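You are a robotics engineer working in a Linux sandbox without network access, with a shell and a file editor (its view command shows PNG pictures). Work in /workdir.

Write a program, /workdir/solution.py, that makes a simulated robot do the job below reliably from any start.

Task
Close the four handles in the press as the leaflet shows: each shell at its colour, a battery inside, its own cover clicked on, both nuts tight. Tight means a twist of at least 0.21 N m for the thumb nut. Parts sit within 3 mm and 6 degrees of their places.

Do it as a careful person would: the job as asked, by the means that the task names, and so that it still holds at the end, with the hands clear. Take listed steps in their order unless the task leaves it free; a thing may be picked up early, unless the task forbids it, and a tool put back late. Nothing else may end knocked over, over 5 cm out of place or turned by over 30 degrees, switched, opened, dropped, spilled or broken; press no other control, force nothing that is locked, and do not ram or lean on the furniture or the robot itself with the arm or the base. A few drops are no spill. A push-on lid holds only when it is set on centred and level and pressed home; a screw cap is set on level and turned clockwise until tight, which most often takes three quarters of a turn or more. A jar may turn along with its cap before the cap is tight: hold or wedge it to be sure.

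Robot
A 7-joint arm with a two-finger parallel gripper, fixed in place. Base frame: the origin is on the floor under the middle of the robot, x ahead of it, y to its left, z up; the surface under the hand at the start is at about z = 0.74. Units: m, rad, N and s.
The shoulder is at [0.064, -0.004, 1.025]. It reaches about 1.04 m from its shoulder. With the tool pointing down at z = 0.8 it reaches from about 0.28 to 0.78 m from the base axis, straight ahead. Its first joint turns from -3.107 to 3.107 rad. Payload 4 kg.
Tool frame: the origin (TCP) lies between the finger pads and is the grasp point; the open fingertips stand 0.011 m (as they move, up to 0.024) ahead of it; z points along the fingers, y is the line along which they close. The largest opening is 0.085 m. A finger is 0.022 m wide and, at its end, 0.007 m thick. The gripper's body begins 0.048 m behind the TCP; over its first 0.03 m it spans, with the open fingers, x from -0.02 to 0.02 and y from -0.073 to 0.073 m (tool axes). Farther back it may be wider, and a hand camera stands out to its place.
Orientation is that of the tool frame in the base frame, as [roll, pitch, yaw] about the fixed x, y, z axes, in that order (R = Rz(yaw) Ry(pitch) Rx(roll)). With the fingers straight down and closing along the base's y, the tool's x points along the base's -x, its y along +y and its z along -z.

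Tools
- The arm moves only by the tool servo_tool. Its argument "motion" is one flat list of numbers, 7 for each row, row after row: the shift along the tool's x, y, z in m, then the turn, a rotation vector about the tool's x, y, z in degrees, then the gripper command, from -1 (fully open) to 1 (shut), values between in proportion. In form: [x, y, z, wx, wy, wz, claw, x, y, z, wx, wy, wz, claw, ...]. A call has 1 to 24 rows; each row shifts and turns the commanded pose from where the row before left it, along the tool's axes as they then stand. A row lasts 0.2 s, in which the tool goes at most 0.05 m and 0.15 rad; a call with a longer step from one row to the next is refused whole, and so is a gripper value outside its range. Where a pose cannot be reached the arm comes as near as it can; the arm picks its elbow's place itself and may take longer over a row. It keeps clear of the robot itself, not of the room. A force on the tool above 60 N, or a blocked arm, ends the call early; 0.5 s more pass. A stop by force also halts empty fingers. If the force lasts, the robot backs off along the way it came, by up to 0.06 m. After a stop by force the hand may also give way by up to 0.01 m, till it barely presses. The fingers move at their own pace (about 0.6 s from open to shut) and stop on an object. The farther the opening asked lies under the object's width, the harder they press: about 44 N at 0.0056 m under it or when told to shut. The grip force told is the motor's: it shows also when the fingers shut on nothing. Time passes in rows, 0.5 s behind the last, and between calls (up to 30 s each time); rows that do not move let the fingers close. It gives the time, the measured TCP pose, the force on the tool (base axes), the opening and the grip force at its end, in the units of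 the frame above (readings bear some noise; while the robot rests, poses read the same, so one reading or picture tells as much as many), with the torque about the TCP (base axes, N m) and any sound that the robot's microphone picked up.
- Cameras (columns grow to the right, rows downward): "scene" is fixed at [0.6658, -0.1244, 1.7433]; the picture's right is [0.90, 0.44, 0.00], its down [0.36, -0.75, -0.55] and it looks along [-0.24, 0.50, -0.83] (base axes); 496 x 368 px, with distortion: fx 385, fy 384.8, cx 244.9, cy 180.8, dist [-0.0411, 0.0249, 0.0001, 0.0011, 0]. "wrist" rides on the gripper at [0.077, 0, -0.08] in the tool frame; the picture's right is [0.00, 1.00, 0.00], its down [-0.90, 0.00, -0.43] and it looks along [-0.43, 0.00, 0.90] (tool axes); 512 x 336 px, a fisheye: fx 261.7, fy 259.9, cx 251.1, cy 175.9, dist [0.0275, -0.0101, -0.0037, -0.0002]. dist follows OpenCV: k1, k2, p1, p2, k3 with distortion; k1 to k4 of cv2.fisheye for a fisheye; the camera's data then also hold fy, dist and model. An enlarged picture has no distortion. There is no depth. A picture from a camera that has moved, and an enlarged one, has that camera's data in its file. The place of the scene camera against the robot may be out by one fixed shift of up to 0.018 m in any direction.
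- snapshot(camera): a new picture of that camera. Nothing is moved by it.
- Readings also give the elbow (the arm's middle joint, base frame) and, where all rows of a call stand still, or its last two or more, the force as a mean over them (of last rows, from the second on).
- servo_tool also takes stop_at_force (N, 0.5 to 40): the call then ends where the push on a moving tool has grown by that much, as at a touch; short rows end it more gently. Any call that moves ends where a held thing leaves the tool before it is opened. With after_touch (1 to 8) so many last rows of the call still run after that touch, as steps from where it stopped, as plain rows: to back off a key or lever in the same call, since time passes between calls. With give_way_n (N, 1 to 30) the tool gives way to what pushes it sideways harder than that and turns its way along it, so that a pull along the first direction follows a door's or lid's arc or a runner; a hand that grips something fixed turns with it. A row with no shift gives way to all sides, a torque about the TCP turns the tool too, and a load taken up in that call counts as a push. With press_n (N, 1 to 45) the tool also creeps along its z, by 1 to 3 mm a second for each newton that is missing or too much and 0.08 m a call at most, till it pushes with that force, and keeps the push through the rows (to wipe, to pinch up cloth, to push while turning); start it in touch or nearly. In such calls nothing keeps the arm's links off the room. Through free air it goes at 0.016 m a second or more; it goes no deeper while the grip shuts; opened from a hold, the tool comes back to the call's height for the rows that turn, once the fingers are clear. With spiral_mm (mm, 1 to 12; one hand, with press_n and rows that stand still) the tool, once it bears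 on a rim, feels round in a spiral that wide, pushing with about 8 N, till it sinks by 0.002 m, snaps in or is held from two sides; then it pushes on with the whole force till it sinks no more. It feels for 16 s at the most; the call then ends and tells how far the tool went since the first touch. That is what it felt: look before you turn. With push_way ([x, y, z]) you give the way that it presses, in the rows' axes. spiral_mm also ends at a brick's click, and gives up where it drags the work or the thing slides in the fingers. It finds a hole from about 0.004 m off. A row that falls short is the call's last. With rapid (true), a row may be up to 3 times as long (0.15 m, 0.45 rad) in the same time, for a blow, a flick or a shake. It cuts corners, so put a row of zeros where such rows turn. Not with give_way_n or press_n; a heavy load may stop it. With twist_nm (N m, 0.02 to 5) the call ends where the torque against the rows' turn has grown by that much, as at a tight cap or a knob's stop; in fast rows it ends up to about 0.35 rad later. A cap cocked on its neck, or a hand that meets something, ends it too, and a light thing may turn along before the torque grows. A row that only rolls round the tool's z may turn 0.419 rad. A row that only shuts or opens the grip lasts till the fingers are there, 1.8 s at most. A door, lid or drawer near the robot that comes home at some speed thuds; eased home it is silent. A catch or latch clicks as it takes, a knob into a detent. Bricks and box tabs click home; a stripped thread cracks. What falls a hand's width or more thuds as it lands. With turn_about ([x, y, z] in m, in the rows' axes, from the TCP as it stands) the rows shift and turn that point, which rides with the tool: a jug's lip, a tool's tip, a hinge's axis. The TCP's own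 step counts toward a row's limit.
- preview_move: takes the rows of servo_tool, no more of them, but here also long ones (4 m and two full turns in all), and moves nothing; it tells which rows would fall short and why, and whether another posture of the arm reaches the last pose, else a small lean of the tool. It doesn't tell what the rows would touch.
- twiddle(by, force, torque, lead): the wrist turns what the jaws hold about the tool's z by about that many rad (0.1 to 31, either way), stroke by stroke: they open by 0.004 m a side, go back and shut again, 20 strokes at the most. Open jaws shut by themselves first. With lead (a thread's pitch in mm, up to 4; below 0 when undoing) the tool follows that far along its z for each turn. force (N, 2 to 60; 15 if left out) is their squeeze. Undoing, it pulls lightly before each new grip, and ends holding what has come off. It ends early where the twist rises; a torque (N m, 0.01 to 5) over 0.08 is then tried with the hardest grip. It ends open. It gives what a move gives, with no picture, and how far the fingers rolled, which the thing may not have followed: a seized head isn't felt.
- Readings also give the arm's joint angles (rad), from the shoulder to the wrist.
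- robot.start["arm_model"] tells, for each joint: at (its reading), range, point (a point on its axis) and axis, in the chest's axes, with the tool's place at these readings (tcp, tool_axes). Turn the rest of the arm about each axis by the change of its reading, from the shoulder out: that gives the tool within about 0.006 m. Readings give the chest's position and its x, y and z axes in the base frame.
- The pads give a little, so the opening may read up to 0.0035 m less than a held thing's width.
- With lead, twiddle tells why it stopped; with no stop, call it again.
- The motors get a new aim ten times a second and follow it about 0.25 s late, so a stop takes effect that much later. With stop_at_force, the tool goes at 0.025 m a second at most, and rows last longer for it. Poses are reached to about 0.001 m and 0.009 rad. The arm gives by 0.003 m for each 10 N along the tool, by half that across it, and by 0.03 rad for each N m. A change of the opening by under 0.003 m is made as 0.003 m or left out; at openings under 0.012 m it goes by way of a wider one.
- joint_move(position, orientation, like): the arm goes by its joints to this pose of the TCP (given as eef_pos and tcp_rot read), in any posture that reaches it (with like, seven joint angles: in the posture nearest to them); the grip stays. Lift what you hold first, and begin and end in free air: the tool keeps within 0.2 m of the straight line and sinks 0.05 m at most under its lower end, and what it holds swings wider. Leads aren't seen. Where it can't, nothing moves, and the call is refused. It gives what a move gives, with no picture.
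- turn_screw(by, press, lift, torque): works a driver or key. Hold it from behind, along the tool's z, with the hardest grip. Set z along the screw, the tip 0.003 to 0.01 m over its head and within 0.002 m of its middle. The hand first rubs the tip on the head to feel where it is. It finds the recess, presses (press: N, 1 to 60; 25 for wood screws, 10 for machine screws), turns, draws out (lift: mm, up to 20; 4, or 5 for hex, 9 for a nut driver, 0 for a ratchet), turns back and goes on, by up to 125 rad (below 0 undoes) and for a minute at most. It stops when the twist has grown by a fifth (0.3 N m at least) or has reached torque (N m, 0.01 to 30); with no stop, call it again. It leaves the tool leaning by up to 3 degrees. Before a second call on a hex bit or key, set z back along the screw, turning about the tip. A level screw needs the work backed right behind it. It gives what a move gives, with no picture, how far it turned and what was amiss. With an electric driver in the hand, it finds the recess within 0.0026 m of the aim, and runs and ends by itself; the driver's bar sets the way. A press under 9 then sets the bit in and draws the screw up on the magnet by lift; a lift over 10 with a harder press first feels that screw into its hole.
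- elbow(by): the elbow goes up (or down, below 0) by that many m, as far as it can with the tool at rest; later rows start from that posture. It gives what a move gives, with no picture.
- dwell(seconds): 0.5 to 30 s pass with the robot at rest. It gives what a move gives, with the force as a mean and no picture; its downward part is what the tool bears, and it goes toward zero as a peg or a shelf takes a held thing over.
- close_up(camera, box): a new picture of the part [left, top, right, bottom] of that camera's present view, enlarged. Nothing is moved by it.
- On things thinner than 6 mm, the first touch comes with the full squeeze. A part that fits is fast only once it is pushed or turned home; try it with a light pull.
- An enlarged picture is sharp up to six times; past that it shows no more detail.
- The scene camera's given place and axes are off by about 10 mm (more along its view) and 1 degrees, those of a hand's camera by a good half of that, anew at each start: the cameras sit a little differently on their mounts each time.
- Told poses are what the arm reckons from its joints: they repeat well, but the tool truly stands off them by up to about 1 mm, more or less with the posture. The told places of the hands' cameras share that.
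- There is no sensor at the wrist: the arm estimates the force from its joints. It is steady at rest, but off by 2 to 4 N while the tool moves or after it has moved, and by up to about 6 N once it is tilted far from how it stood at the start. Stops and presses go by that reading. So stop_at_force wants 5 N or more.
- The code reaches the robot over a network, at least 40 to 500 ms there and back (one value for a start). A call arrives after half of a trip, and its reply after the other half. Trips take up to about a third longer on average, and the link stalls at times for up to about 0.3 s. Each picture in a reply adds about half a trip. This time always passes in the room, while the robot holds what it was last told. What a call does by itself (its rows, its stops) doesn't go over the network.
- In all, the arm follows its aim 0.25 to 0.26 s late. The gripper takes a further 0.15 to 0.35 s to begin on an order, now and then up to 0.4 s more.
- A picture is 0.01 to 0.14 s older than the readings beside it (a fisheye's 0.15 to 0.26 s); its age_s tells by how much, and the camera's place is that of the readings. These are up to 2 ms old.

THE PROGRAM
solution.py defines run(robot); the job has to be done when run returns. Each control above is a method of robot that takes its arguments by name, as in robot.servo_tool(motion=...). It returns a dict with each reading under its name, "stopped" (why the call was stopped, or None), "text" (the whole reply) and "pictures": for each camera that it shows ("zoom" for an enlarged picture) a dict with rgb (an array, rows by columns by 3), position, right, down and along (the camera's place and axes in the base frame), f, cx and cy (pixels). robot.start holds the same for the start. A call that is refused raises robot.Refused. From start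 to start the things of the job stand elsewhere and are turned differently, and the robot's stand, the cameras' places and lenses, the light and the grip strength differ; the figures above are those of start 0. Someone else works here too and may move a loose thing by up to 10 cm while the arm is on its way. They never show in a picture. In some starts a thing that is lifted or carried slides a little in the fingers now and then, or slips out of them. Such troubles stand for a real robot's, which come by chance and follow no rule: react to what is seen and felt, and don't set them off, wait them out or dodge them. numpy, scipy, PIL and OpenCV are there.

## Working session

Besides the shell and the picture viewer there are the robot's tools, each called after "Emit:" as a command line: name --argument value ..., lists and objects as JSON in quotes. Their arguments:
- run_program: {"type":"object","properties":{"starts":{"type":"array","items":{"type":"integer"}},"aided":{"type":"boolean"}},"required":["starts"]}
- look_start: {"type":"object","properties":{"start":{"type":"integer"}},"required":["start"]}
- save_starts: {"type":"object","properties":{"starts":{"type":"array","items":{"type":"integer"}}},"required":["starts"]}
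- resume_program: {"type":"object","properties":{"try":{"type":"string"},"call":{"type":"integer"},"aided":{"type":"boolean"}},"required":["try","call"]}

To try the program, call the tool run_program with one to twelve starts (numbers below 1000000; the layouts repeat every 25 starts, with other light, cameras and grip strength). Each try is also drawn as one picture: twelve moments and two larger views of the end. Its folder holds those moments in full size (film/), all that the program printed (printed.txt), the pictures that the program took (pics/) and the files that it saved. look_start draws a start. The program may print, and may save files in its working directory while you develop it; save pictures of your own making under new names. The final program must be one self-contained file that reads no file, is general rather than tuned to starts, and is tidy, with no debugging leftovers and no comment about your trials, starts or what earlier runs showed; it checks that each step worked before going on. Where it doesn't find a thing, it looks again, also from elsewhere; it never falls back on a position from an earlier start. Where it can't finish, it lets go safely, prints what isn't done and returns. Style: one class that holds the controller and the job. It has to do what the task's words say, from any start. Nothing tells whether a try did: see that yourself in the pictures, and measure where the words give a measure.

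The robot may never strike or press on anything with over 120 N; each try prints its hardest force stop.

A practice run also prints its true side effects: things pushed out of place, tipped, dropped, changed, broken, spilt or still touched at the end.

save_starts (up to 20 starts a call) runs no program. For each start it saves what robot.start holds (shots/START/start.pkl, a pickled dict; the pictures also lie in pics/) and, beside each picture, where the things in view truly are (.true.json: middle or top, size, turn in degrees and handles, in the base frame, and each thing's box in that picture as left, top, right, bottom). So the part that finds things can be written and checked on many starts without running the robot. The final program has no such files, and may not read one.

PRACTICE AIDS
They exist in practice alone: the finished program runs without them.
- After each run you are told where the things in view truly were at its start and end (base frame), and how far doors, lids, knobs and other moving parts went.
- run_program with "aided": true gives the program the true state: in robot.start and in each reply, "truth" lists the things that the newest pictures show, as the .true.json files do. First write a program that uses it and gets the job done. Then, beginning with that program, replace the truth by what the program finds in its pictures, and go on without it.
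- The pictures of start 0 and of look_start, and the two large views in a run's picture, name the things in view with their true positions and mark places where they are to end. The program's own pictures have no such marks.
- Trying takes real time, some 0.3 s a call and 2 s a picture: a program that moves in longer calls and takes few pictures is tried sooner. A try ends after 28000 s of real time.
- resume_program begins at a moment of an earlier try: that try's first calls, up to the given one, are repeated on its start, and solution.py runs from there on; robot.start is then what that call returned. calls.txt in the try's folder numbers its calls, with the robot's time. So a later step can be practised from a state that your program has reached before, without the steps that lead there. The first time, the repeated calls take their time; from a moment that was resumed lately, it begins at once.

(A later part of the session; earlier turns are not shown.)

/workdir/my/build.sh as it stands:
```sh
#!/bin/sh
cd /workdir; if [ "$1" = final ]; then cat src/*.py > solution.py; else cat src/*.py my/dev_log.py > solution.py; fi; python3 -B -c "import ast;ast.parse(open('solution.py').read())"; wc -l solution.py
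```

Emit:
resume_program --try "021_start103" --call 72 --aided true

```text
start 103: the program ran to its end; ended at 552 s after 114 calls; force stops 0; side effects: none; picture: runs/023_start103/film.png
truly, at the start (base frame, m): pink handle shell middle [0.375, 0.588, 0.754], turned -96.0 degrees; battery pack middle [0.184, 0.43, 0.752], turned -134.0 degrees; green handle shell middle [0.281, 0.484, 0.754], turned 12.0 degrees; battery pack middle [0.504, 0.286, 0.752], turned -41.0 degrees; yellow handle shell middle [0.257, 0.657, 0.754], turned 8.0 degrees; battery pack middle [0.377, 0.321, 0.752], turned -60.0 degrees; blue handle shell middle [0.126, 0.555, 0.754], turned -137.0 degrees; battery pack middle [0.545, 0.082, 0.752], turned 145.0 degrees; clamp bar middle [0.371, 0.241, 0.748], turned -42.0 degrees; pink handle cover middle [0.674, 0.12, 0.756], turned 41.0 degrees; green handle cover middle [0.782, 0.216, 0.756], turned 41.0 degrees; yellow handle cover middle [0.623, 0.178, 0.756], turned 41.0 degrees; blue handle cover middle [0.732, 0.273, 0.756], turned 41.0 degrees; thumb nut middle [0.195, 0.79, 0.748], turned 48.0 degrees; thumb nut middle [0.863, 0.131, 0.748], turned 16.0 degrees
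truly, at the end (base frame, m): pink handle shell middle [0.45, 0.486, 0.768], turned 45.0 degrees; battery pack middle [0.184, 0.43, 0.752], turned -134.0 degrees; green handle shell middle [0.501, 0.437, 0.768], turned 45.0 degrees; battery pack middle [0.504, 0.286, 0.752], turned -41.0 degrees; yellow handle shell middle [0.551, 0.388, 0.768], turned 45.0 degrees; battery pack middle [0.377, 0.321, 0.752], turned -60.0 degrees; blue handle shell middle [0.6, 0.339, 0.768], turned 45.0 degrees; battery pack middle [0.545, 0.082, 0.752], turned 145.0 degrees; clamp bar middle [0.371, 0.241, 0.748], turned -42.0 degrees; pink handle cover middle [0.674, 0.12, 0.756], turned 41.0 degrees; green handle cover middle [0.782, 0.216, 0.756], turned 41.0 degrees; yellow handle cover middle [0.623, 0.178, 0.756], turned 41.0 degrees; blue handle cover middle [0.732, 0.273, 0.756], turned 41.0 degrees; thumb nut middle [0.195, 0.79, 0.748], turned 48.0 degrees; thumb nut middle [0.863, 0.131, 0.748], turned 16.0 degrees; leaflet middle [0.726, 0.565, 0.873], turned -38.0 degrees
```

```bash
cd /workdir/my; ./lg 023_start103 83 95; ./ev 023_start103
```

```text
 83 244.4 EXAMINE close pink shell score=0.83 [140.2 100.2 12.4] tilt=61 TRUE err [-1.6 -0.3 1.2] tilt 60
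 83 244.4 take_note <pink shell loose tumbled [151.9 101.5 5.8 -60.6 -0.3 96.6]>
 83 244.4 observe (7.8s) {'shell': 1, 'battery': 4, 'cover': 4, 'bar': 1, 'nut': 2}
 83 244.4 < hunt <pink shell loose tumbled [151.9 101.5 5.8 -60.6 -0.3 96.6]> (15.4s)
 83 244.4 < recover True (15.4s)
 83 244.4 > drag_out <pink shell loose tumbled [151.9 101.5 5.8 -60.6 -0.3 96.6]>
 83 244.4 > way_out <pink shell loose tumbled [151.9 101.5 5.8 -60.6 -0.3 96.6]>
 83 244.4 < way_out way [ 19.1 -46.2] [142.3 100.3 64. -0. -20. 4.8] cost=21.7 (4.0s)
 84 262.9 . servo 19 [142.7 100.2 123.4 -0. -20. 4.9] w=0.0 F=[ 0.7 -1.3 -1.4] q3=-0.17 q56=0.2,0.9 q7=-0.08
 85 264.3 . servo 3 [142.7 100.2 123.3 0.1 -20. 4.9] w=0.0 F=[ 0.8 -1.2 -1.4] q3=-0.17 q56=0.2,0.9 q7=-0.08
 86 265.8 . servo 3 [141.5 100.5 73.2 -0. -20. 4.9] w=0.0 F=[-1.1 -1.2 -0.8] q3=-0.16 q56=0.2,0.8 q7=-0.09
 87 267.2 . servo 2 {'stop_at_force': 7} [142.6 101. 62.6 0.1 -20.2 4.9] w=0.0 F=[-0.4 -0.7 2.9] q3=-0.16 q56=0.2,0.8 q7=-0.09
 88 268.6 . servo 3 {'press_n': 8, 'push_way': [-0.34202014332566866, -1.1507915602278503e-16, 0.9396926207859083]} [143.9 101.8 60.9 0.4 -20.3 4.8] w=0.0 F=[ 0.6 -1.8 5.1] q3=-0.17 q56=0.2,
 89 271.2 . servo 9 {'press_n': 8, 'push_way': [-0.34202014332566866, -1.1507915602278503e-16, 0.9396926207859083]} [125.8 57.8 55.6 0.6 -20.6 4.9] w=0.0 F=[-1.6 1.2 7.2] q3=-0.19 q56=0.2,0.
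 90 273.2 . servo 6 [122.9 55.3 92.3 0.5 -19.9 4.9] w=0.0 F=[ 1.5 -1.1 -1.6] q3=-0.20 q56=0.2,0.8 q7=-0.02
 90 273.2 forget <pink shell gone tumbled [151.9 101.5 5.8 -60.6 -0.3 96.6]>
 90 273.2 < drag_out True (4.1s)
 90 273.2 > recover
 90 273.2 > hunt <pink shell lost [132.7 55.3 5.8 -60.6 -0.3 96.6]>
 91 277.9 . servo 19 [ 106.1 -22.1 153.4 0.4 22.7 -108.6] w=85.2 F=[ 0.8 -1.1 -1.1] q3=-0.01 q56=-0.4,1.5 q7=-1.64
 93 282.8 . servo 18 [117.3 55.6 173.6 -0.4 -10.2 1.3] w=85.2 F=[-0.9 -0.7 -1.5] q3=-0.08 q56=0.1,1.4 q7=-0.03
 95 287.7 . servo 18 [102.8 131.9 153.1 -0.1 23.3 111.3] w=85.2 F=[ 0.9 -1.6 0.5] q3=-0.12 q56=0.5,1.6 q7=1.62
83 EXAMINE close pink shell score=0.83 [140.2 100.2 12.4] tilt=61 TRUE err [-1.6 -0.3 1.2] tilt 60
83 < way_out way [19.1 -46.2] [142.3 100.3 64. -0. -20. 4.8] cost=21.7 (4.0s)
102 EXAMINE close pink shell score=1.07 [120.5 67. 9.1] tilt=91 TRUE err [-2.1 -0.7 1. ] tilt 90
102 < plan noplan (0.1s)
102 < way_out way [-0. -25.] [122.6 67. 56.7 -0. -20. 2.3] cost=26.5 (4.5s)
121 EXAMINE close pink shell score=1.04 [104.8 50.5 8. ] tilt=90 TRUE err [-1.6 -0.4 -0.2] tilt 90
121 <pink shell tumbled [91.4 48.9 8.4 90. 0. 96.8]> hold=[-1.9 25.7 13.5 -89.4 11.8 -11.8] rough w=27 open=43 goal=False cost=23.7)
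129 free_spot (array([7.6, 286.2, 26.4, -62. , 0. , 30. ]), 'lying', array([20. , 280. , -13.6, 0. , -0. , 45. ]), 'up', np.float64(1.0), 'drop', 0, np.False_) (0.5s)
147 EXAMINE close pink shell score=1.57 [22.6 278.2 -1.1] tilt=178 TRUE err [-0.7 -0.5 -0.3] tilt 180
147 <pink shell tumbled [22.6 278.2 13.4 -0. -0. 47.4]> hold=[-18.8 -0. -2.3 0. -150. -0. ] rough w=44 open=70 goal=False cost=29.3)
154 free_spot (array([29.4, 229.4, 57.5, -0. , -60. , 45. ]), 'lying', array([30.5, 230.5, 38.9, 5.8, 89.9, -127.6]), 'up', np.float64(-0.0), 'drop', 0, np.False_) (0.3s)
172 EXAMINE close pink shell score=1.40 [-1.1 228.1 1.2] tilt=1 TRUE err [-1. -0.6 1.1] tilt 0
174 <pink shell [-0.3 228.5 -13.2 -0. 0. 29.8]> hold=[-10. 0. 40.7 -0. 0. 0. ] 19 w=44 open=64 goal=True cost=4.0)
```

```bash
cd /workdir; my/build.sh; echo "DROP_P = dict(shell=0.3, battery=0.3, cover=0.35, bar=0.5, nut=0.45)" >> solution.py
```

```text
1980 solution.py
```

Emit:
run_program --starts '[100,101,104,105,106,107,108,109,110,111]' --aided true

```text
start 100: the program ran to its end; ended at 1953 s after 690 calls; force stops 0; side effects: none; picture: runs/024_start100/film.png
truly, at the start (base frame, m): pink handle shell middle [0.37, 0.768, 0.754], turned 104.0 degrees; battery pack middle [0.279, 0.455, 0.752], turned 18.0 degrees; green handle shell middle [0.215, 0.639, 0.754], turned 34.0 degrees; battery pack middle [0.332, 0.409, 0.752], turned 53.0 degrees; yellow handle shell middle [0.227, 0.833, 0.754], turned 105.0 degrees; battery pack middle [0.402, 0.368, 0.752], turned -133.0 degrees; blue handle shell middle [0.127, 0.551, 0.754], turned -88.0 degrees; battery pack middle [0.465, 0.281, 0.752], turned 61.0 degrees; clamp bar middle [0.276, 0.317, 0.748], turned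 -46.0 degrees; pink handle cover middle [0.58, 0.158, 0.756], turned 45.0 degrees; green handle cover middle [0.683, 0.259, 0.756], turned 45.0 degrees; yellow handle cover middle [0.527, 0.212, 0.756], turned 45.0 degrees; blue handle cover middle [0.629, 0.313, 0.756], turned 45.0 degrees; thumb nut middle [0.115, 0.748, 0.748], turned -132.0 degrees; thumb nut middle [0.88, 0.255, 0.748], turned 2.0 degrees
truly, at the end (base frame, m): pink handle shell middle [0.38, 0.557, 0.767], turned 45.0 degrees; green handle shell middle [0.431, 0.508, 0.767], turned 45.0 degrees; yellow handle shell middle [0.479, 0.458, 0.767], turned 45.0 degrees; blue handle shell middle [0.529, 0.408, 0.767], turned 45.0 degrees; clamp bar middle [0.447, 0.475, 0.796], turned -45.0 degrees; pink handle cover middle [0.38, 0.556, 0.784], turned 45.0 degrees; green handle cover middle [0.43, 0.507, 0.784], turned 45.0 degrees; yellow handle cover middle [0.478, 0.457, 0.784], turned 45.0 degrees; blue handle cover middle [0.528, 0.407, 0.784], turned 45.0 degrees; thumb nut middle [0.334, 0.586, 0.813], turned 179.0 degrees; thumb nut middle [0.558, 0.363, 0.813], turned 9.0 degrees; cover rest middle [0.606, 0.237, 0.746], turned -45.0 degrees; leaflet middle [0.668, 0.625, 0.873], turned -38.0 degrees
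Done: four handles are closed and clamped, and both nuts are tight.

start 101: the program ran to its end; ended at 1508 s after 534 calls; force stops 0; side effects: none; picture: runs/024_start101/film.png
truly, at the start (base frame, m): pink handle shell middle [0.252, 0.599, 0.754], turned 29.0 degrees; battery pack middle [0.248, 0.421, 0.752], turned -26.0 degrees; green handle shell middle [0.165, 0.488, 0.754], turned -77.0 degrees; battery pack middle [0.324, 0.382, 0.752], turned 53.0 degrees; yellow handle shell middle [0.252, 0.735, 0.754], turned 62.0 degrees; battery pack middle [0.383, 0.324, 0.752], turned 47.0 degrees; blue handle shell middle [0.077, 0.662, 0.754], turned 166.0 degrees; battery pack middle [0.455, 0.217, 0.752], turned -59.0 degrees; clamp bar middle [0.19, 0.344, 0.748], turned -43.0 degrees; pink handle cover middle [0.597, 0.126, 0.756], turned 43.0 degrees; green handle cover middle [0.702, 0.224, 0.756], turned 43.0 degrees; yellow handle cover middle [0.545, 0.182, 0.756], turned 43.0 degrees; blue handle cover middle [0.65, 0.28, 0.756], turned 43.0 degrees; thumb nut middle [0.141, 0.763, 0.748], turned -151.0 degrees; thumb nut middle [0.609, 0.008, 0.748], turned 14.0 degrees; cover rest middle [0.625, 0.204, 0.746], turned -47.0 degrees
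truly, at the end (base frame, m): pink handle shell middle [0.381, 0.487, 0.767], turned 45.0 degrees; green handle shell middle [0.43, 0.438, 0.767], turned 45.0 degrees; yellow handle shell middle [0.48, 0.388, 0.767], turned 45.0 degrees; blue handle shell middle [0.529, 0.338, 0.767], turned 45.0 degrees; clamp bar middle [0.446, 0.405, 0.796], turned -45.0 degrees; pink handle cover middle [0.38, 0.487, 0.784], turned 45.0 degrees; green handle cover middle [0.429, 0.437, 0.784], turned 45.0 degrees; yellow handle cover middle [0.479, 0.387, 0.784], turned 45.0 degrees; blue handle cover middle [0.528, 0.337, 0.784], turned 45.0 degrees; thumb nut middle [0.334, 0.516, 0.813], turned -136.0 degrees; thumb nut middle [0.558, 0.292, 0.813], turned 24.0 degrees; cover rest middle [0.625, 0.204, 0.746], turned -47.0 degrees; leaflet middle [0.563, 0.629, 0.873], turned -50.0 degrees
Done: four handles are closed and clamped, and both nuts are tight.

start 104: the program ran to its end; ended at 2056 s after 824 calls; force stops 0; side effects: none; picture: runs/024_start104/film.png
truly, at the start (base frame, m): pink handle shell middle [0.321, 0.664, 0.754], turned 29.0 degrees; battery pack middle [0.071, 0.457, 0.752], turned -75.0 degrees; green handle shell middle [0.159, 0.564, 0.754], turned 45.0 degrees; battery pack middle [0.5, 0.521, 0.752], turned -89.0 degrees; yellow handle shell middle [0.198, 0.725, 0.754], turned -91.0 degrees; battery pack middle [0.443, 0.155, 0.752], turned 69.0 degrees; blue handle shell middle [0.031, 0.686, 0.754], turned -146.0 degrees; battery pack middle [0.562, 0.013, 0.752], turned 136.0 degrees; clamp bar middle [0.277, 0.327, 0.748], turned -36.0 degrees; pink handle cover middle [0.588, 0.177, 0.756], turned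 46.0 degrees; green handle cover middle [0.687, 0.28, 0.756], turned 46.0 degrees; yellow handle cover middle [0.533, 0.229, 0.756], turned 46.0 degrees; blue handle cover middle [0.633, 0.333, 0.756], turned 46.0 degrees; thumb nut middle [0.091, 0.758, 0.748], turned -131.0 degrees; cover rest middle [0.611, 0.256, 0.746], turned -44.0 degrees
truly, at the end (base frame, m): pink handle shell middle [0.345, 0.522, 0.767], turned 45.0 degrees; battery pack middle [0.334, 0.51, 0.768], turned -136.0 degrees; green handle shell middle [0.395, 0.473, 0.767], turned 45.0 degrees; yellow handle shell middle [0.444, 0.423, 0.767], turned 45.0 degrees; blue handle shell middle [0.495, 0.373, 0.767], turned 45.0 degrees; clamp bar middle [0.37, 0.392, 0.762], turned -45.0 degrees; pink handle cover middle [0.344, 0.521, 0.784], turned 45.0 degrees; green handle cover middle [0.394, 0.472, 0.784], turned 45.0 degrees; yellow handle cover middle [0.443, 0.422, 0.784], turned 45.0 degrees; blue handle cover middle [0.494, 0.373, 0.784], turned 45.0 degrees; thumb nut middle [0.091, 0.758, 0.748], turned -131.0 degrees; thumb nut middle [0.68, 0.037, 0.748], turned 44.0 degrees; cover rest middle [0.611, 0.256, 0.746], turned -44.0 degrees; leaflet middle [0.615, 0.631, 0.873], turned -45.0 degrees
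Stopped, as a bar could not be put in its place. Not done: 1 x bar, 2 x nut

start 105: the program ran to its end; ended at 1359 s after 479 calls; force stops 0; side effects: none; picture: runs/024_start105/film.png
truly, at the start (base frame, m): pink handle shell middle [0.332, 0.556, 0.754], turned -17.0 degrees; battery pack middle [0.289, 0.377, 0.752], turned 47.0 degrees; green handle shell middle [0.243, 0.43, 0.754], turned 30.0 degrees; battery pack middle [0.352, 0.327, 0.752], turned 44.0 degrees; yellow handle shell middle [0.184, 0.598, 0.754], turned -57.0 degrees; battery pack middle [0.417, 0.246, 0.752], turned 17.0 degrees; blue handle shell middle [0.149, 0.48, 0.754], turned 54.0 degrees; battery pack middle [0.513, 0.179, 0.752], turned 29.0 degrees; clamp bar middle [0.307, 0.237, 0.748], turned -46.0 degrees; pink handle cover middle [0.594, 0.023, 0.756], turned 43.0 degrees; green handle cover middle [0.699, 0.122, 0.756], turned 43.0 degrees; yellow handle cover middle [0.542, 0.078, 0.756], turned 43.0 degrees; blue handle cover middle [0.646, 0.177, 0.756], turned 43.0 degrees; thumb nut middle [0.062, 0.549, 0.748], turned 76.0 degrees; thumb nut middle [0.769, 0.041, 0.748], turned -101.0 degrees
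truly, at the end (base frame, m): pink handle shell middle [0.416, 0.451, 0.767], turned 45.0 degrees; green handle shell middle [0.465, 0.401, 0.767], turned 45.0 degrees; yellow handle shell middle [0.516, 0.352, 0.767], turned 45.0 degrees; blue handle shell middle [0.564, 0.303, 0.767], turned 45.0 degrees; clamp bar middle [0.481, 0.368, 0.796], turned 135.0 degrees; pink handle cover middle [0.416, 0.45, 0.784], turned 45.0 degrees; green handle cover middle [0.464, 0.4, 0.784], turned 45.0 degrees; yellow handle cover middle [0.515, 0.351, 0.784], turned 45.0 degrees; blue handle cover middle [0.563, 0.302, 0.784], turned 45.0 degrees; thumb nut middle [0.37, 0.48, 0.813], turned 13.0 degrees; thumb nut middle [0.593, 0.257, 0.813], turned -93.0 degrees; cover rest middle [0.621, 0.101, 0.746], turned -47.0 degrees; leaflet middle [0.67, 0.575, 0.873], turned -56.0 degrees
Done: four handles are closed and clamped, and both nuts are tight.

start 106: the program ran to its end; ended at 2027 s after 925 calls; force stops 1, the hardest at 89 N; side effects: none; picture: runs/024_start106/film.png
truly, at the start (base frame, m): pink handle shell middle [0.303, 0.492, 0.754], turned 34.0 degrees; battery pack middle [0.065, 0.606, 0.752], turned 161.0 degrees; green handle shell middle [0.252, 0.349, 0.754], turned 174.0 degrees; battery pack middle [0.332, 0.265, 0.752], turned 58.0 degrees; yellow handle shell middle [0.226, 0.629, 0.754], turned 17.0 degrees; battery pack middle [0.414, 0.212, 0.752], turned -69.0 degrees; blue handle shell middle [0.08, 0.476, 0.754], turned 60.0 degrees; battery pack middle [0.478, 0.13, 0.752], turned -36.0 degrees; clamp bar middle [0.349, 0.132, 0.748], turned -44.0 degrees; pink handle cover middle [0.603, 0.01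, 0.756], turned 49.0 degrees; green handle cover middle [0.697, 0.12, 0.756], turned 49.0 degrees; yellow handle cover middle [0.546, 0.06, 0.756], turned 49.0 degrees; blue handle cover middle [0.64, 0.169, 0.756], turned 49.0 degrees; thumb nut middle [0.316, 0.686, 0.748], turned -178.0 degrees; thumb nut middle [0.805, 0.03, 0.748], turned -57.0 degrees; cover rest middle [0.622, 0.091, 0.746], turned -41.0 degrees
truly, at the end (base frame, m): pink handle shell middle [0.381, 0.415, 0.767], turned 45.0 degrees; green handle shell middle [0.431, 0.366, 0.768], turned 45.0 degrees; battery pack middle [0.419, 0.355, 0.768], turned 45.0 degrees; yellow handle shell middle [0.48, 0.318, 0.767], turned 45.0 degrees; blue handle shell middle [0.529, 0.267, 0.768], turned 45.0 degrees; battery pack middle [0.517, 0.254, 0.768], turned 46.0 degrees; clamp bar middle [0.349, 0.132, 0.748], turned -44.0 degrees; pink handle cover middle [0.38, 0.415, 0.784], turned 45.0 degrees; green handle cover middle [0.55, 0.234, 0.776], turned 57.0 degrees; yellow handle cover middle [0.479, 0.317, 0.784], turned 45.0 degrees; blue handle cover middle [0.195, 0.76, 0.743], turned 90.0 degrees; thumb nut middle [0.316, 0.686, 0.748], turned -178.0 degrees; thumb nut middle [0.805, 0.03, 0.748], turned -57.0 degrees; cover rest middle [0.622, 0.091, 0.746], turned -41.0 degrees; leaflet middle [0.586, 0.535, 0.873], turned -34.0 degrees
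Stopped, as a cover could not be put in its place. Not done: 2 x cover, 1 x bar, 2 x nut

start 107: the program ran to its end; ended at 1626 s after 557 calls; force stops 0; side effects: none; picture: runs/024_start107/film.png
truly, at the start (base frame, m): pink handle shell middle [0.224, 0.624, 0.754], turned -142.0 degrees; battery pack middle [0.158, 0.438, 0.752], turned 46.0 degrees; green handle shell middle [0.117, 0.535, 0.754], turned -18.0 degrees; battery pack middle [0.257, 0.358, 0.752], turned -12.0 degrees; yellow handle shell middle [0.134, 0.776, 0.754], turned -155.0 degrees; battery pack middle [0.356, 0.266, 0.752], turned -118.0 degrees; blue handle shell middle [0.007, 0.579, 0.754], turned 58.0 degrees; battery pack middle [0.356, 0.096, 0.752], turned 48.0 degrees; clamp bar middle [0.184, 0.313, 0.748], turned -40.0 degrees; pink handle cover middle [0.497, 0.114, 0.756], turned 49.0 degrees; green handle cover middle [0.591, 0.223, 0.756], turned 49.0 degrees; yellow handle cover middle [0.439, 0.164, 0.756], turned 49.0 degrees; blue handle cover middle [0.534, 0.273, 0.756], turned 49.0 degrees; thumb nut middle [0.071, 0.678, 0.748], turned 55.0 degrees; thumb nut middle [0.605, 0.076, 0.748], turned 12.0 degrees
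truly, at the end (base frame, m): pink handle shell middle [0.275, 0.522, 0.767], turned 45.0 degrees; green handle shell middle [0.324, 0.473, 0.767], turned 45.0 degrees; yellow handle shell middle [0.373, 0.424, 0.767], turned 45.0 degrees; blue handle shell middle [0.423, 0.374, 0.767], turned 45.0 degrees; clamp bar middle [0.34, 0.439, 0.796], turned -45.0 degrees; pink handle cover middle [0.274, 0.521, 0.784], turned 45.0 degrees; green handle cover middle [0.323, 0.472, 0.784], turned 45.0 degrees; yellow handle cover middle [0.372, 0.423, 0.784], turned 45.0 degrees; blue handle cover middle [0.422, 0.373, 0.784], turned 45.0 degrees; thumb nut middle [0.228, 0.551, 0.813], turned 19.0 degrees; thumb nut middle [0.452, 0.328, 0.813], turned 18.0 degrees; cover rest middle [0.516, 0.195, 0.746], turned -41.0 degrees; leaflet middle [0.512, 0.589, 0.873], turned -45.0 degrees
Done: four handles are closed and clamped, and both nuts are tight.

start 108: the program ran to its end; ended at 1729 s after 617 calls; force stops 0; side effects: none; picture: runs/024_start108/film.png
truly, at the start (base frame, m): pink handle shell middle [0.261, 0.629, 0.754], turned 135.0 degrees; battery pack middle [0.296, 0.408, 0.752], turned 56.0 degrees; green handle shell middle [0.231, 0.501, 0.754], turned 110.0 degrees; battery pack middle [0.357, 0.348, 0.752], turned -146.0 degrees; yellow handle shell middle [0.239, 0.758, 0.754], turned 145.0 degrees; battery pack middle [0.414, 0.281, 0.752], turned 101.0 degrees; blue handle shell middle [0.101, 0.529, 0.754], turned 46.0 degrees; battery pack middle [0.677, 0.055, 0.752], turned 100.0 degrees; clamp bar middle [0.28, 0.274, 0.748], turned -50.0 degrees; pink handle cover middle [0.54, 0.097, 0.756], turned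 38.0 degrees; green handle cover middle [0.654, 0.185, 0.756], turned 38.0 degrees; yellow handle cover middle [0.494, 0.157, 0.756], turned 38.0 degrees; blue handle cover middle [0.608, 0.245, 0.756], turned 38.0 degrees; thumb nut middle [0.098, 0.647, 0.748], turned 177.0 degrees; thumb nut middle [0.822, 0.154, 0.748], turned 60.0 degrees
truly, at the end (base frame, m): pink handle shell middle [0.38, 0.487, 0.767], turned 45.0 degrees; green handle shell middle [0.43, 0.437, 0.767], turned 45.0 degrees; yellow handle shell middle [0.479, 0.388, 0.767], turned 45.0 degrees; blue handle shell middle [0.529, 0.339, 0.767], turned 45.0 degrees; clamp bar middle [0.446, 0.404, 0.796], turned -45.0 degrees; pink handle cover middle [0.379, 0.486, 0.784], turned 46.0 degrees; green handle cover middle [0.429, 0.436, 0.784], turned 45.0 degrees; yellow handle cover middle [0.478, 0.387, 0.784], turned 45.0 degrees; blue handle cover middle [0.528, 0.338, 0.784], turned 45.0 degrees; thumb nut middle [0.334, 0.516, 0.813], turned 133.0 degrees; thumb nut middle [0.558, 0.292, 0.813], turned 173.0 degrees; cover rest middle [0.575, 0.172, 0.746], turned -52.0 degrees; leaflet middle [0.602, 0.624, 0.873], turned -36.0 degrees
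Done: four handles are closed and clamped, and both nuts are tight.

start 109: the program ran to its end; ended at 1853 s after 668 calls; force stops 0; side effects: none; picture: runs/024_start109/film.png
truly, at the start (base frame, m): pink handle shell middle [0.222, 0.622, 0.754], turned -135.0 degrees; battery pack middle [0.211, 0.467, 0.752], turned 46.0 degrees; green handle shell middle [0.118, 0.563, 0.754], turned 107.0 degrees; battery pack middle [0.265, 0.397, 0.752], turned 38.0 degrees; yellow handle shell middle [0.262, 0.822, 0.754], turned -155.0 degrees; battery pack middle [0.492, 0.533, 0.752], turned 131.0 degrees; blue handle shell middle [0.074, 0.697, 0.754], turned 28.0 degrees; battery pack middle [0.338, 0.329, 0.752], turned -41.0 degrees; clamp bar middle [0.267, 0.291, 0.748], turned -44.0 degrees; pink handle cover middle [0.524, 0.207, 0.756], turned 43.0 degrees; green handle cover middle [0.629, 0.306, 0.756], turned 43.0 degrees; yellow handle cover middle [0.472, 0.263, 0.756], turned 43.0 degrees; blue handle cover middle [0.577, 0.361, 0.756], turned 43.0 degrees; thumb nut middle [0.16, 0.86, 0.748], turned 15.0 degrees; thumb nut middle [0.721, 0.225, 0.748], turned -147.0 degrees; cover rest middle [0.551, 0.285, 0.746], turned -47.0 degrees
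truly, at the end (base frame, m): pink handle shell middle [0.309, 0.558, 0.767], turned 45.0 degrees; green handle shell middle [0.359, 0.508, 0.767], turned 45.0 degrees; yellow handle shell middle [0.409, 0.459, 0.767], turned 45.0 degrees; blue handle shell middle [0.457, 0.408, 0.767], turned 45.0 degrees; clamp bar middle [0.376, 0.474, 0.796], turned -45.0 degrees; pink handle cover middle [0.308, 0.557, 0.784], turned 45.0 degrees; green handle cover middle [0.358, 0.507, 0.784], turned 45.0 degrees; yellow handle cover middle [0.409, 0.458, 0.784], turned 45.0 degrees; blue handle cover middle [0.456, 0.408, 0.784], turned 45.0 degrees; thumb nut middle [0.264, 0.586, 0.813], turned -11.0 degrees; thumb nut middle [0.487, 0.363, 0.813], turned -132.0 degrees; cover rest middle [0.551, 0.285, 0.746], turned -47.0 degrees; leaflet middle [0.595, 0.661, 0.873], turned -53.0 degrees
Done: four handles are closed and clamped, and both nuts are tight.

start 110: the program ran to its end; ended at 2427 s after 896 calls; force stops 0; side effects: none; picture: runs/024_start110/film.png
truly, at the start (base frame, m): pink handle shell middle [0.374, 0.608, 0.754], turned 48.0 degrees; battery pack middle [0.208, 0.642, 0.752], turned 13.0 degrees; green handle shell middle [0.276, 0.486, 0.754], turned -95.0 degrees; battery pack middle [0.354, 0.388, 0.752], turned 15.0 degrees; yellow handle shell middle [0.415, 0.715, 0.754], turned -60.0 degrees; battery pack middle [0.434, 0.324, 0.752], turned -104.0 degrees; blue handle shell middle [0.117, 0.567, 0.754], turned 114.0 degrees; battery pack middle [0.522, 0.224, 0.752], turned -98.0 degrees; clamp bar middle [0.348, 0.264, 0.748], turned 130.0 degrees; pink handle cover middle [0.663, 0.086, 0.756],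 turned 45.0 degrees; green handle cover middle [0.765, 0.188, 0.756], turned 45.0 degrees; yellow handle cover middle [0.609, 0.14, 0.756], turned 45.0 degrees; blue handle cover middle [0.711, 0.241, 0.756], turned 45.0 degrees; thumb nut middle [0.224, 0.77, 0.748], turned 148.0 degrees; thumb nut middle [0.681, -0.023, 0.748], turned -37.0 degrees
truly, at the end (base frame, m): pink handle shell middle [0.451, 0.487, 0.767], turned 45.0 degrees; green handle shell middle [0.501, 0.437, 0.767], turned 45.0 degrees; yellow handle shell middle [0.549, 0.387, 0.767], turned 45.0 degrees; blue handle shell middle [0.599, 0.338, 0.767], turned 46.0 degrees; clamp bar middle [0.517, 0.403, 0.796], turned 135.0 degrees; pink handle cover middle [0.45, 0.486, 0.784], turned 45.0 degrees; green handle cover middle [0.5, 0.436, 0.784], turned 45.0 degrees; yellow handle cover middle [0.548, 0.386, 0.784], turned 45.0 degrees; blue handle cover middle [0.598, 0.337, 0.784], turned 45.0 degrees; thumb nut middle [0.405, 0.515, 0.813], turned 142.0 degrees; thumb nut middle [0.629, 0.292, 0.813], turned 68.0 degrees; cover rest middle [0.688, 0.165, 0.746], turned -45.0 degrees; leaflet middle [0.698, 0.59, 0.873], turned -46.0 degrees
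Done: four handles are closed and clamped, and both nuts are tight.

start 111: the program ran to its end; ended at 1232 s after 398 calls; force stops 0; side effects: none; picture: runs/024_start111/film.png
truly, at the start (base frame, m): pink handle shell middle [0.325, 0.623, 0.754], turned -150.0 degrees; battery pack middle [0.279, 0.383, 0.752], turned 57.0 degrees; green handle shell middle [0.144, 0.491, 0.754], turned -103.0 degrees; battery pack middle [0.33, 0.33, 0.752], turned 54.0 degrees; yellow handle shell middle [0.218, 0.671, 0.754], turned 32.0 degrees; battery pack middle [0.366, 0.26, 0.752], turned 75.0 degrees; blue handle shell middle [0.032, 0.621, 0.754], turned 110.0 degrees; battery pack middle [0.486, 0.202, 0.752], turned 3.0 degrees; clamp bar middle [0.292, 0.244, 0.748], turned -45.0 degrees; pink handle cover middle [0.627, 0.088, 0.756], turned 44.0 degrees; green handle cover middle [0.731, 0.187, 0.756], turned 44.0 degrees; yellow handle cover middle [0.575, 0.143, 0.756], turned 44.0 degrees; blue handle cover middle [0.679, 0.242, 0.756], turned 44.0 degrees; thumb nut middle [0.073, 0.696, 0.748], turned -52.0 degrees; thumb nut middle [0.713, 0.033, 0.748], turned 94.0 degrees; cover rest middle [0.654, 0.166, 0.746], turned -46.0 degrees
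truly, at the end (base frame, m): pink handle shell middle [0.38, 0.487, 0.767], turned 45.0 degrees; green handle shell middle [0.431, 0.438, 0.767], turned 45.0 degrees; yellow handle shell middle [0.48, 0.388, 0.767], turned 45.0 degrees; blue handle shell middle [0.529, 0.339, 0.767], turned 45.0 degrees; clamp bar middle [0.446, 0.404, 0.796], turned -45.0 degrees; pink handle cover middle [0.379, 0.486, 0.784], turned 45.0 degrees; green handle cover middle [0.43, 0.437, 0.784], turned 45.0 degrees; yellow handle cover middle [0.479, 0.387, 0.784], turned 45.0 degrees; blue handle cover middle [0.528, 0.338, 0.784], turned 45.0 degrees; thumb nut middle [0.334, 0.516, 0.813], turned -91.0 degrees; thumb nut middle [0.558, 0.292, 0.813], turned 105.0 degrees; cover rest middle [0.654, 0.166, 0.746], turned -46.0 degrees; leaflet middle [0.685, 0.535, 0.873], turned -34.0 degrees
Done: four handles are closed and clamped, and both nuts are tight.
```

```bash
cd /workdir/my; ./ev 024_start104 300 | cut -c1-150 | head -60; echo; ./ev 024_start106 200 | cut -c1-150 | head -70
```

```text
300 FORCED DROP: it left the tool
302 < insert False (0.1s)
314 EXAMINE close black battery score=1.54 [-122.1 -106.5 -1.9] tilt=3 TRUE err [0.6 0.3 0.3] tilt 0
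316 <black battery [-182. -223.2 -13.6 0. 0. 24.6]> hold=[0. 0. 37.5 -0. 0. 0. ] 15 w=38 open=58 goal=True cost=0.2)
337 <black battery [-122. -105.6 -13.6 -0. -0. 97.4]> hold=[0. 0. 32.1 -0. 0. -90. ] 12 w=53 open=73 goal=False cost=7.0)
342 free_spot (array([-119.5, 0.7, 18.3, -0.2, -0.1, -15. ]), 'lying', array([-120. , 0. , -13.6, -0. , -0. , 75. ]), 'up', np.float64(1.0), 'drop', 0
351 <black battery [-118.5 0.7 -13.6 -0. -0. 74.9]> hold=[0. 0. 37.5 -0. 0. 0. ] 15 w=38 open=58 goal=True cost=0.3)
364 <blue cover [77.8 -231.7 -1.4 0. 0. 1.1]> hold=[-5. 0. 19.7 -0. 0. 0. ] -2 w=44 open=62 goal=True cost=0.3)
382 <yellow cover [-66.8 -234.7 -2. 0. 0. 1. ]> hold=[-5. 0. 19.7 -0. 0. 0. ] -2 w=44 open=62 goal=True cost=0.3)
400 <green cover [78.5 -307.6 -1.6 0. 0. 1.1]> hold=[-5. 0. 19.7 -0. 0. 0. ] -2 w=44 open=62 goal=True cost=0.3)
418 <pink cover [-65.5 -310.3 -1.8 0. 0. 1.1]> hold=[-5. 0. 19.7 -0. 0. 0. ] -2 w=44 open=62 goal=True cost=0.3)
423 stopped in row 14: the held thing left the tool; the commanded pose is now the measured one stopped in row 14=the held thing left the tool; the co
425 < insert False (0.2s)
437 EXAMINE close pink cover score=1.18 [-97.1 -32.9 15.3] tilt=151 TRUE err [-0.7 1.1 1.5] tilt 151
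437 <pink cover tumbled [-98.5 -32.4 17.9 0.5 -29.1 -19.7]> hold=[19. -0. -14. 156.6 -0. 88.8] rough w=44 open=70 goal=False cost=26.1)
444 free_spot (array([-104.3, 240. , 32.2, -0. , -70. , -0. ]), 'lying', array([-100. , 240. , -13.6, 0. , 0. , -180. ]), 'up', np.float64(1.0), 'drop
454 < untwist True (0.2s)
466 EXAMINE close pink cover score=1.40 [-90.3 239.1 -10.3] tilt=4 TRUE err [-0.2 1.3 0.9] tilt 0
471 <pink cover [-89.2 239.3 -13.6 0. 0. -179.9]> hold=[-5. 0. 22.3 -0. 0. 0. ] 0.6 w=44 open=62 goal=True cost=3.9)
477 < take False (0.1s)
489 EXAMINE close pink cover score=1.43 [-89.2 247.2 -10.2] tilt=3 TRUE err [-0. 0.8 1. ] tilt 0
491 <pink cover [-88.2 247.2 -13.6 -0. 0. 179.9]> hold=[-12. 0. 22.3 -0. 0. 0. ] 0.6 w=44 open=62 goal=True cost=4.6)
497 < take False (0.1s)
509 EXAMINE close pink cover score=1.40 [-88.8 244.7 -10.5] tilt=4 TRUE err [-0. 1.3 0.7] tilt 0
511 <pink cover [-87.5 244.6 -13.6 -0. 0. 179.9]> hold=[-2. 0. 23.6 -0. 8. 0. ] 0.6 w=44 open=62 goal=True cost=4.7)
530 <red bar [-177.7 15.4 -13.6 0. 0. 98.5]> hold=[0. 0. 28.9 -0. 0. 0. ] 5 w=22 open=42 goal=True cost=0.6)
537 FORCED DROP: it left the tool
539 < insert False (0.2s)
551 EXAMINE close red bar score=1.09 [-63.8 1.3 14.5] tilt=76 TRUE err [-3.3 5.8 6.6] tilt 0
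551 < plan noplan (0.1s)
551 < way_out way [-17.7 -17.7] [-63.8 1.3 49.8 -0. -0. 7.4] cost=24.6 (6.4s)
570 EXAMINE close red bar score=1.10 [-64. 2.5 14.1] tilt=76 TRUE err [-4.3 6.5 6.2] tilt 0
570 < plan noplan (0.1s)
570 < way_out way [-17.7 -17.7] [-64. 2.5 49.4 -0. -0. 7.5] cost=24.6 (6.9s)
589 EXAMINE close red bar score=1.12 [-64.5 2.3 14.4] tilt=76 TRUE err [-4.5 6. 6.6] tilt 0
589 < plan noplan (0.1s)
589 < way_out way [-17.7 -17.7] [-64.5 2.3 49.8 -0. -0. 7.5] cost=24.6 (5.0s)
608 EXAMINE close red bar score=1.11 [-64.5 -3.8 14.9] tilt=76 TRUE err [-0.2 1.7 7. ] tilt 0
608 < plan noplan (0.1s)
608 < way_out way [-17.7 -17.7] [-64.5 -3.8 50.2 -0. -0. 6.8] cost=23.9 (4.0s)
627 EXAMINE close red bar score=1.12 [-64.5 -3.7 14.9] tilt=75 TRUE err [0.8 2.8 7. ] tilt 0
627 < plan noplan (0.1s)
627 < way_out way [-23.1 -9.6] [-64.5 -3.7 50.2 -0. -0. 6.8] cost=24.6 (3.9s)
646 EXAMINE close red bar score=1.12 [-64.8 1.4 14.6] tilt=75 TRUE err [-4. 6.1 6.8] tilt 0
646 < plan noplan (0.1s)
646 < way_out way [-17.7 -17.7] [-64.8 1.4 50. -0. -0. 7.4] cost=24.6 (3.9s)
665 EXAMINE close red bar score=1.13 [-64.7 1.3 14. ] tilt=76 TRUE err [-3. 6.1 6.1] tilt 0
665 < plan noplan (0.1s)
665 < way_out way [-17.7 -17.7] [-64.7 1.3 49.3 -0. -0. 7.4] cost=24.6 (3.9s)
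684 EXAMINE close red bar score=1.11 [-64.3 2.8 15. ] tilt=76 TRUE err [-4.7 6.5 7.2] tilt 0
684 < plan noplan (0.1s)
684 < way_out way [-17.7 -17.7] [-64.3 2.8 50.3 -0. -0. 7.5] cost=23.9 (3.9s)
703 EXAMINE close red bar score=1.11 [-64.1 -11.2 14.4] tilt=75 TRUE err [5.3 -3.3 6.6] tilt 0
703 < plan noplan (0.1s)
703 < way_out way [-23.1 -9.6] [-64.1 -11.2 49.8 -0. -0. 6. ] cost=24.6 (3.8s)
722 EXAMINE close red bar score=1.13 [-64.3 2.4 14.2] tilt=76 TRUE err [-4.4 6.2 6.4] tilt 0
722 < plan noplan (0.1s)
722 < way_out way [-17.7 -17.7] [-64.3 2.4 49.6 -0. -0. 7.5] cost=24.6 (3.9s)
741 EXAMINE close red bar score=1.12 [-64.6 2.5 14.4] tilt=76 TRUE err [-4.8 6.1 6.6] tilt 0
741 < plan noplan (0.1s)

210 <pink cover [-121.8 -338.9 -1.8 0. 0. 4.4]> hold=[-5. 0. 19.7 -0. 0. 0. ] -2 w=44 open=62 goal=True cost=0.4)
215 FORCED DROP: it left the tool
217 < insert False (0.1s)
229 EXAMINE close pink cover score=1.17 [-96.7 -38.6 -1.4] tilt=25 TRUE err [-0.6 -1.2 -0.2] tilt 24
229 <pink cover tumbled [-95.7 -37.8 -4.1 24.7 0.1 -55.3]> hold=[-26. 5.7 21.9 -16.7 -0.1 -0. ] rough w=44 open=70 goal=False cost=14.5)
234 stopped in row 1: the force on the tool passed its limit at 89 N (the readings are from after the stop); the commanded pose is now the measured on
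237 < take False (0.1s)
249 EXAMINE close pink cover score=1.30 [-121.4 -55. -3.3] tilt=9 TRUE err [-0.4 -1.2 0. ] tilt 8
249 <pink cover tumbled [-120.9 -55. -6.2 6.8 -5.8 -47. ]> hold=[4. 0. 19.7 -0. 0. 0. ] -2 w=44 open=62 goal=True cost=1.2)
271 <green cover [21.5 -328.3 -2.1 0. 0. 4.4]> hold=[-5. 0. 19.7 -0. 0. 0. ] -2 w=44 open=62 goal=True cost=0.4)
276 FORCED DROP: it left the tool
278 < insert False (0.1s)
290 EXAMINE close green cover score=0.39 [-12.1 -141.1 27.1] tilt=62 TRUE err [-5.3 -12.8 2.3] tilt 113
338 < hunt None (26.7s)
343 <blue cover [-140.8 -157.9 -13.6 0. 0. -61.3]> hold=[-5. 0. 22.3 -0. 0. 0. ] 0.6 w=44 open=62 goal=True cost=2.3)
348 FORCED DROP: it left the tool
350 < insert False (0.1s)
362 EXAMINE close blue cover score=1.27 [-144. -133.4 -9.3] tilt=5 TRUE err [-1. -1.7 0.9] tilt 0
369 <blue cover [-144.6 -132.1 -13.6 0. 0. -47. ]> hold=[-5. 0. 22.3 -0. 0. 0. ] 0.6 w=44 open=62 goal=True cost=2.3)
374 FORCED DROP: it left the tool
376 < insert False (0.1s)
388 EXAMINE close blue cover score=1.26 [-151.8 -131.8 -10.8] tilt=3 TRUE err [-0.6 -2.1 -0.5] tilt 0
388 <blue cover tumbled [-151.7 -131.7 -13.8 2.7 0.3 -47.2]> hold=[-12. 0. 22.3 -0. 0. 0. ] 0.6 w=44 open=62 goal=True cost=19.0)
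393 stopped in row 3: the held thing left the tool; the commanded pose is now the measured one stopped in row 3=the held thing left the tool; the comm
396 < take False (0.1s)
408 EXAMINE close blue cover score=1.26 [-141.2 -126.4 -11. ] tilt=2 TRUE err [-1. -1.8 -0.8] tilt 0
410 <blue cover [-141.2 -125. -13.6 0. -0. -47.7]> hold=[-12. 0. 22.3 -0. 0. 0. ] 0.6 w=44 open=62 goal=True cost=3.0)
434 < insert False (1.5s)
435 free_spot (array([-145.2, -111.5, 9.4, 1.3, 4.6, -60. ]), 'lying', array([-140. , -120. , -13.6, 0. , 0. , -60. ]), 'up', np.float64(1.0), 'drop',
452 EXAMINE close blue cover score=1.23 [-139.4 -121.3 -7.8] tilt=8 TRUE err [-0.3 -0.9 2.4] tilt 0
454 <blue cover [-140. -120.7 -13.6 0. 0. -60.4]> hold=[-5. 0. 22.3 -0. 0. 0. ] 0.6 w=44 open=62 goal=True cost=2.4)
459 FORCED DROP: it left the tool
461 < insert False (0.1s)
473 EXAMINE close blue cover score=1.21 [-147.3 -119.6 -7.9] tilt=7 TRUE err [-0.1 -1.3 2.3] tilt 0
482 <blue cover [-148.1 -118.8 -13.6 0. 0. -59.1]> hold=[-2. 0. 23.6 -0. 8. 0. ] 0.6 w=44 open=62 goal=True cost=3.3)
506 < insert False (1.8s)
507 free_spot (array([-139.9, -120.7, 10.9, 0.7, 14.7, -59.8]), 'lying', array([-140. , -120. , -13.6, 0. , -0. , -60. ]), 'up', np.float64(1.0), 'dro
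524 EXAMINE close blue cover score=1.23 [-139.6 -120.7 -7.9] tilt=8 TRUE err [-0.9 -0.6 2.4] tilt 0
531 < plan noplan (0.1s)
531 < way_out way [0. 25.] [-139.2 -119.9 16.3 -0. 0. -23. ] cost=61.7 (2.6s)
550 EXAMINE close blue cover score=1.21 [-122.8 -105.5 -7.5] tilt=9 TRUE err [-0.7 -1. 2.8] tilt 0
560 <blue cover [-123.7 -104.6 -13.6 0. 0. -60.1]> hold=[-5. 0. 22.3 -0. 0. 0. ] 0.6 w=44 open=62 goal=True cost=2.4)
584 < insert False (1.9s)
585 free_spot (array([-142.1, -97. , 9.9, 0.8, 2.6, -60.1]), 'lying', array([-140. , -100. , -13.6, -0. , -0. , -60. ]), 'up', np.float64(1.0), 'drop'
602 EXAMINE close blue cover score=1.22 [-138.4 -100.3 -7.3] tilt=9 TRUE err [-0.4 -0.3 3. ] tilt 0
604 <blue cover [-139.1 -99.8 -13.6 -0. -0. -60.1]> hold=[-5. 0. 22.3 -0. 0. 0. ] 0.6 w=44 open=62 goal=True cost=2.4)
609 FORCED DROP: it left the tool
611 < insert False (0.1s)
623 EXAMINE close blue cover score=1.21 [-133.6 -100.5 -7.8] tilt=7 TRUE err [-0.9 -1.1 2.4] tilt 0
625 <blue cover [-134.4 -99.7 -13.6 0. 0. -59.3]> hold=[-2. 0. 23.6 -0. 8. 0. ] 0.6 w=44 open=62 goal=True cost=3.3)
649 < insert False (0.7s)
650 free_spot (array([-139.7, -101.4, 10.9, 1.3, 15.5, -59.6]), 'lying', array([-140. , -100. , -13.6, -0. , -0. , -60. ]), 'up', np.float64(1.0), 'dr
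667 EXAMINE close blue cover score=1.22 [-139.7 -101.8 -7.4] tilt=8 TRUE err [-0.3 -0.3 2.9] tilt 0
671 <blue cover [-140.4 -101.4 -13.6 -0. -0. -60. ]> hold=[4. 0. 22.3 -0. 0. 0. ] 0.6 w=44 open=62 goal=True cost=3.3)
695 < insert False (0.7s)
696 free_spot (array([-137.8, -103.9, 9.6, 0.3, 1. , -59.9]), 'lying', array([-140. , -100. , -13.6, -0. , 0. , -60. ]), 'up', np.float64(1.0), 'drop'
713 EXAMINE close blue cover score=1.21 [-140.4 -101.9 -7.6] tilt=8 TRUE err [-0.7 -0.8 2.6] tilt 0
722 <blue cover [-141.2 -101. -13.6 0. 0. -60. ]> hold=[-20. 0. 22.3 -0. 0. 0. ] 0.6 w=44 open=62 goal=True cost=3.9)
746 < insert False (0.7s)
747 free_spot (array([-147. , -89.9, 10.4, 3.3, 21.3, -58.3]), 'lying', array([-140. , -100. , -13.6, -0. , 0. , -60. ]), 'up', np.float64(1.0), 'drop
764 EXAMINE close blue cover score=1.21 [-139.3 -100.9 -7.3] tilt=8 TRUE err [-0.7 -1.3 3. ] tilt 0
768 <blue cover [-140. -100.3 -13.6 0. 0. -59.6]> hold=[-9. 0. 23.6 -0. 8. 0. ] 0.6 w=44 open=62 goal=True cost=4.0)
774 FORCED DROP: it left the tool
776 < insert False (0.1s)
788 EXAMINE close blue cover score=1.23 [-120.9 -122.8 -8.1] tilt=180 TRUE err [-1.2 -0.9 2.1] tilt 180
788 <blue cover tumbled [-120.9 -122.8 -7.6 -0. -0. -73.7]> hold=[-24.7 -0. -19. 173.9 -0. 46.6] rough w=44 open=70 goal=False cost=31.0)
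795 free_spot (array([-91. , 220.9, 13.2, -0. , -60. , 60. ]), 'lying', array([-81.5, 237.4, 37.9, 7.9, -89.7, 50. ]), 'up', np.float64(-0.0), 'drop',
812 EXAMINE close blue cover score=1.28 [-53. 288.4 -8.5] tilt=178 TRUE err [-0.9 -1.1 1.8] tilt 180
812 <blue cover tumbled [-53. 288.4 -7.6 -0. -0. 60. ]> hold=[-6.7 -0. -19. 173.9 -0. 46.6] rough w=44 open=70 goal=False cost=29.1)
819 free_spot (array([-51. , 280.9, 31. , -0. , -60. , 60. ]), 'lying', array([-41.5, 297.4, 37.9, 46.3, -81.1, 0.5]), 'up', np.float64(-0.0), 'drop',
```

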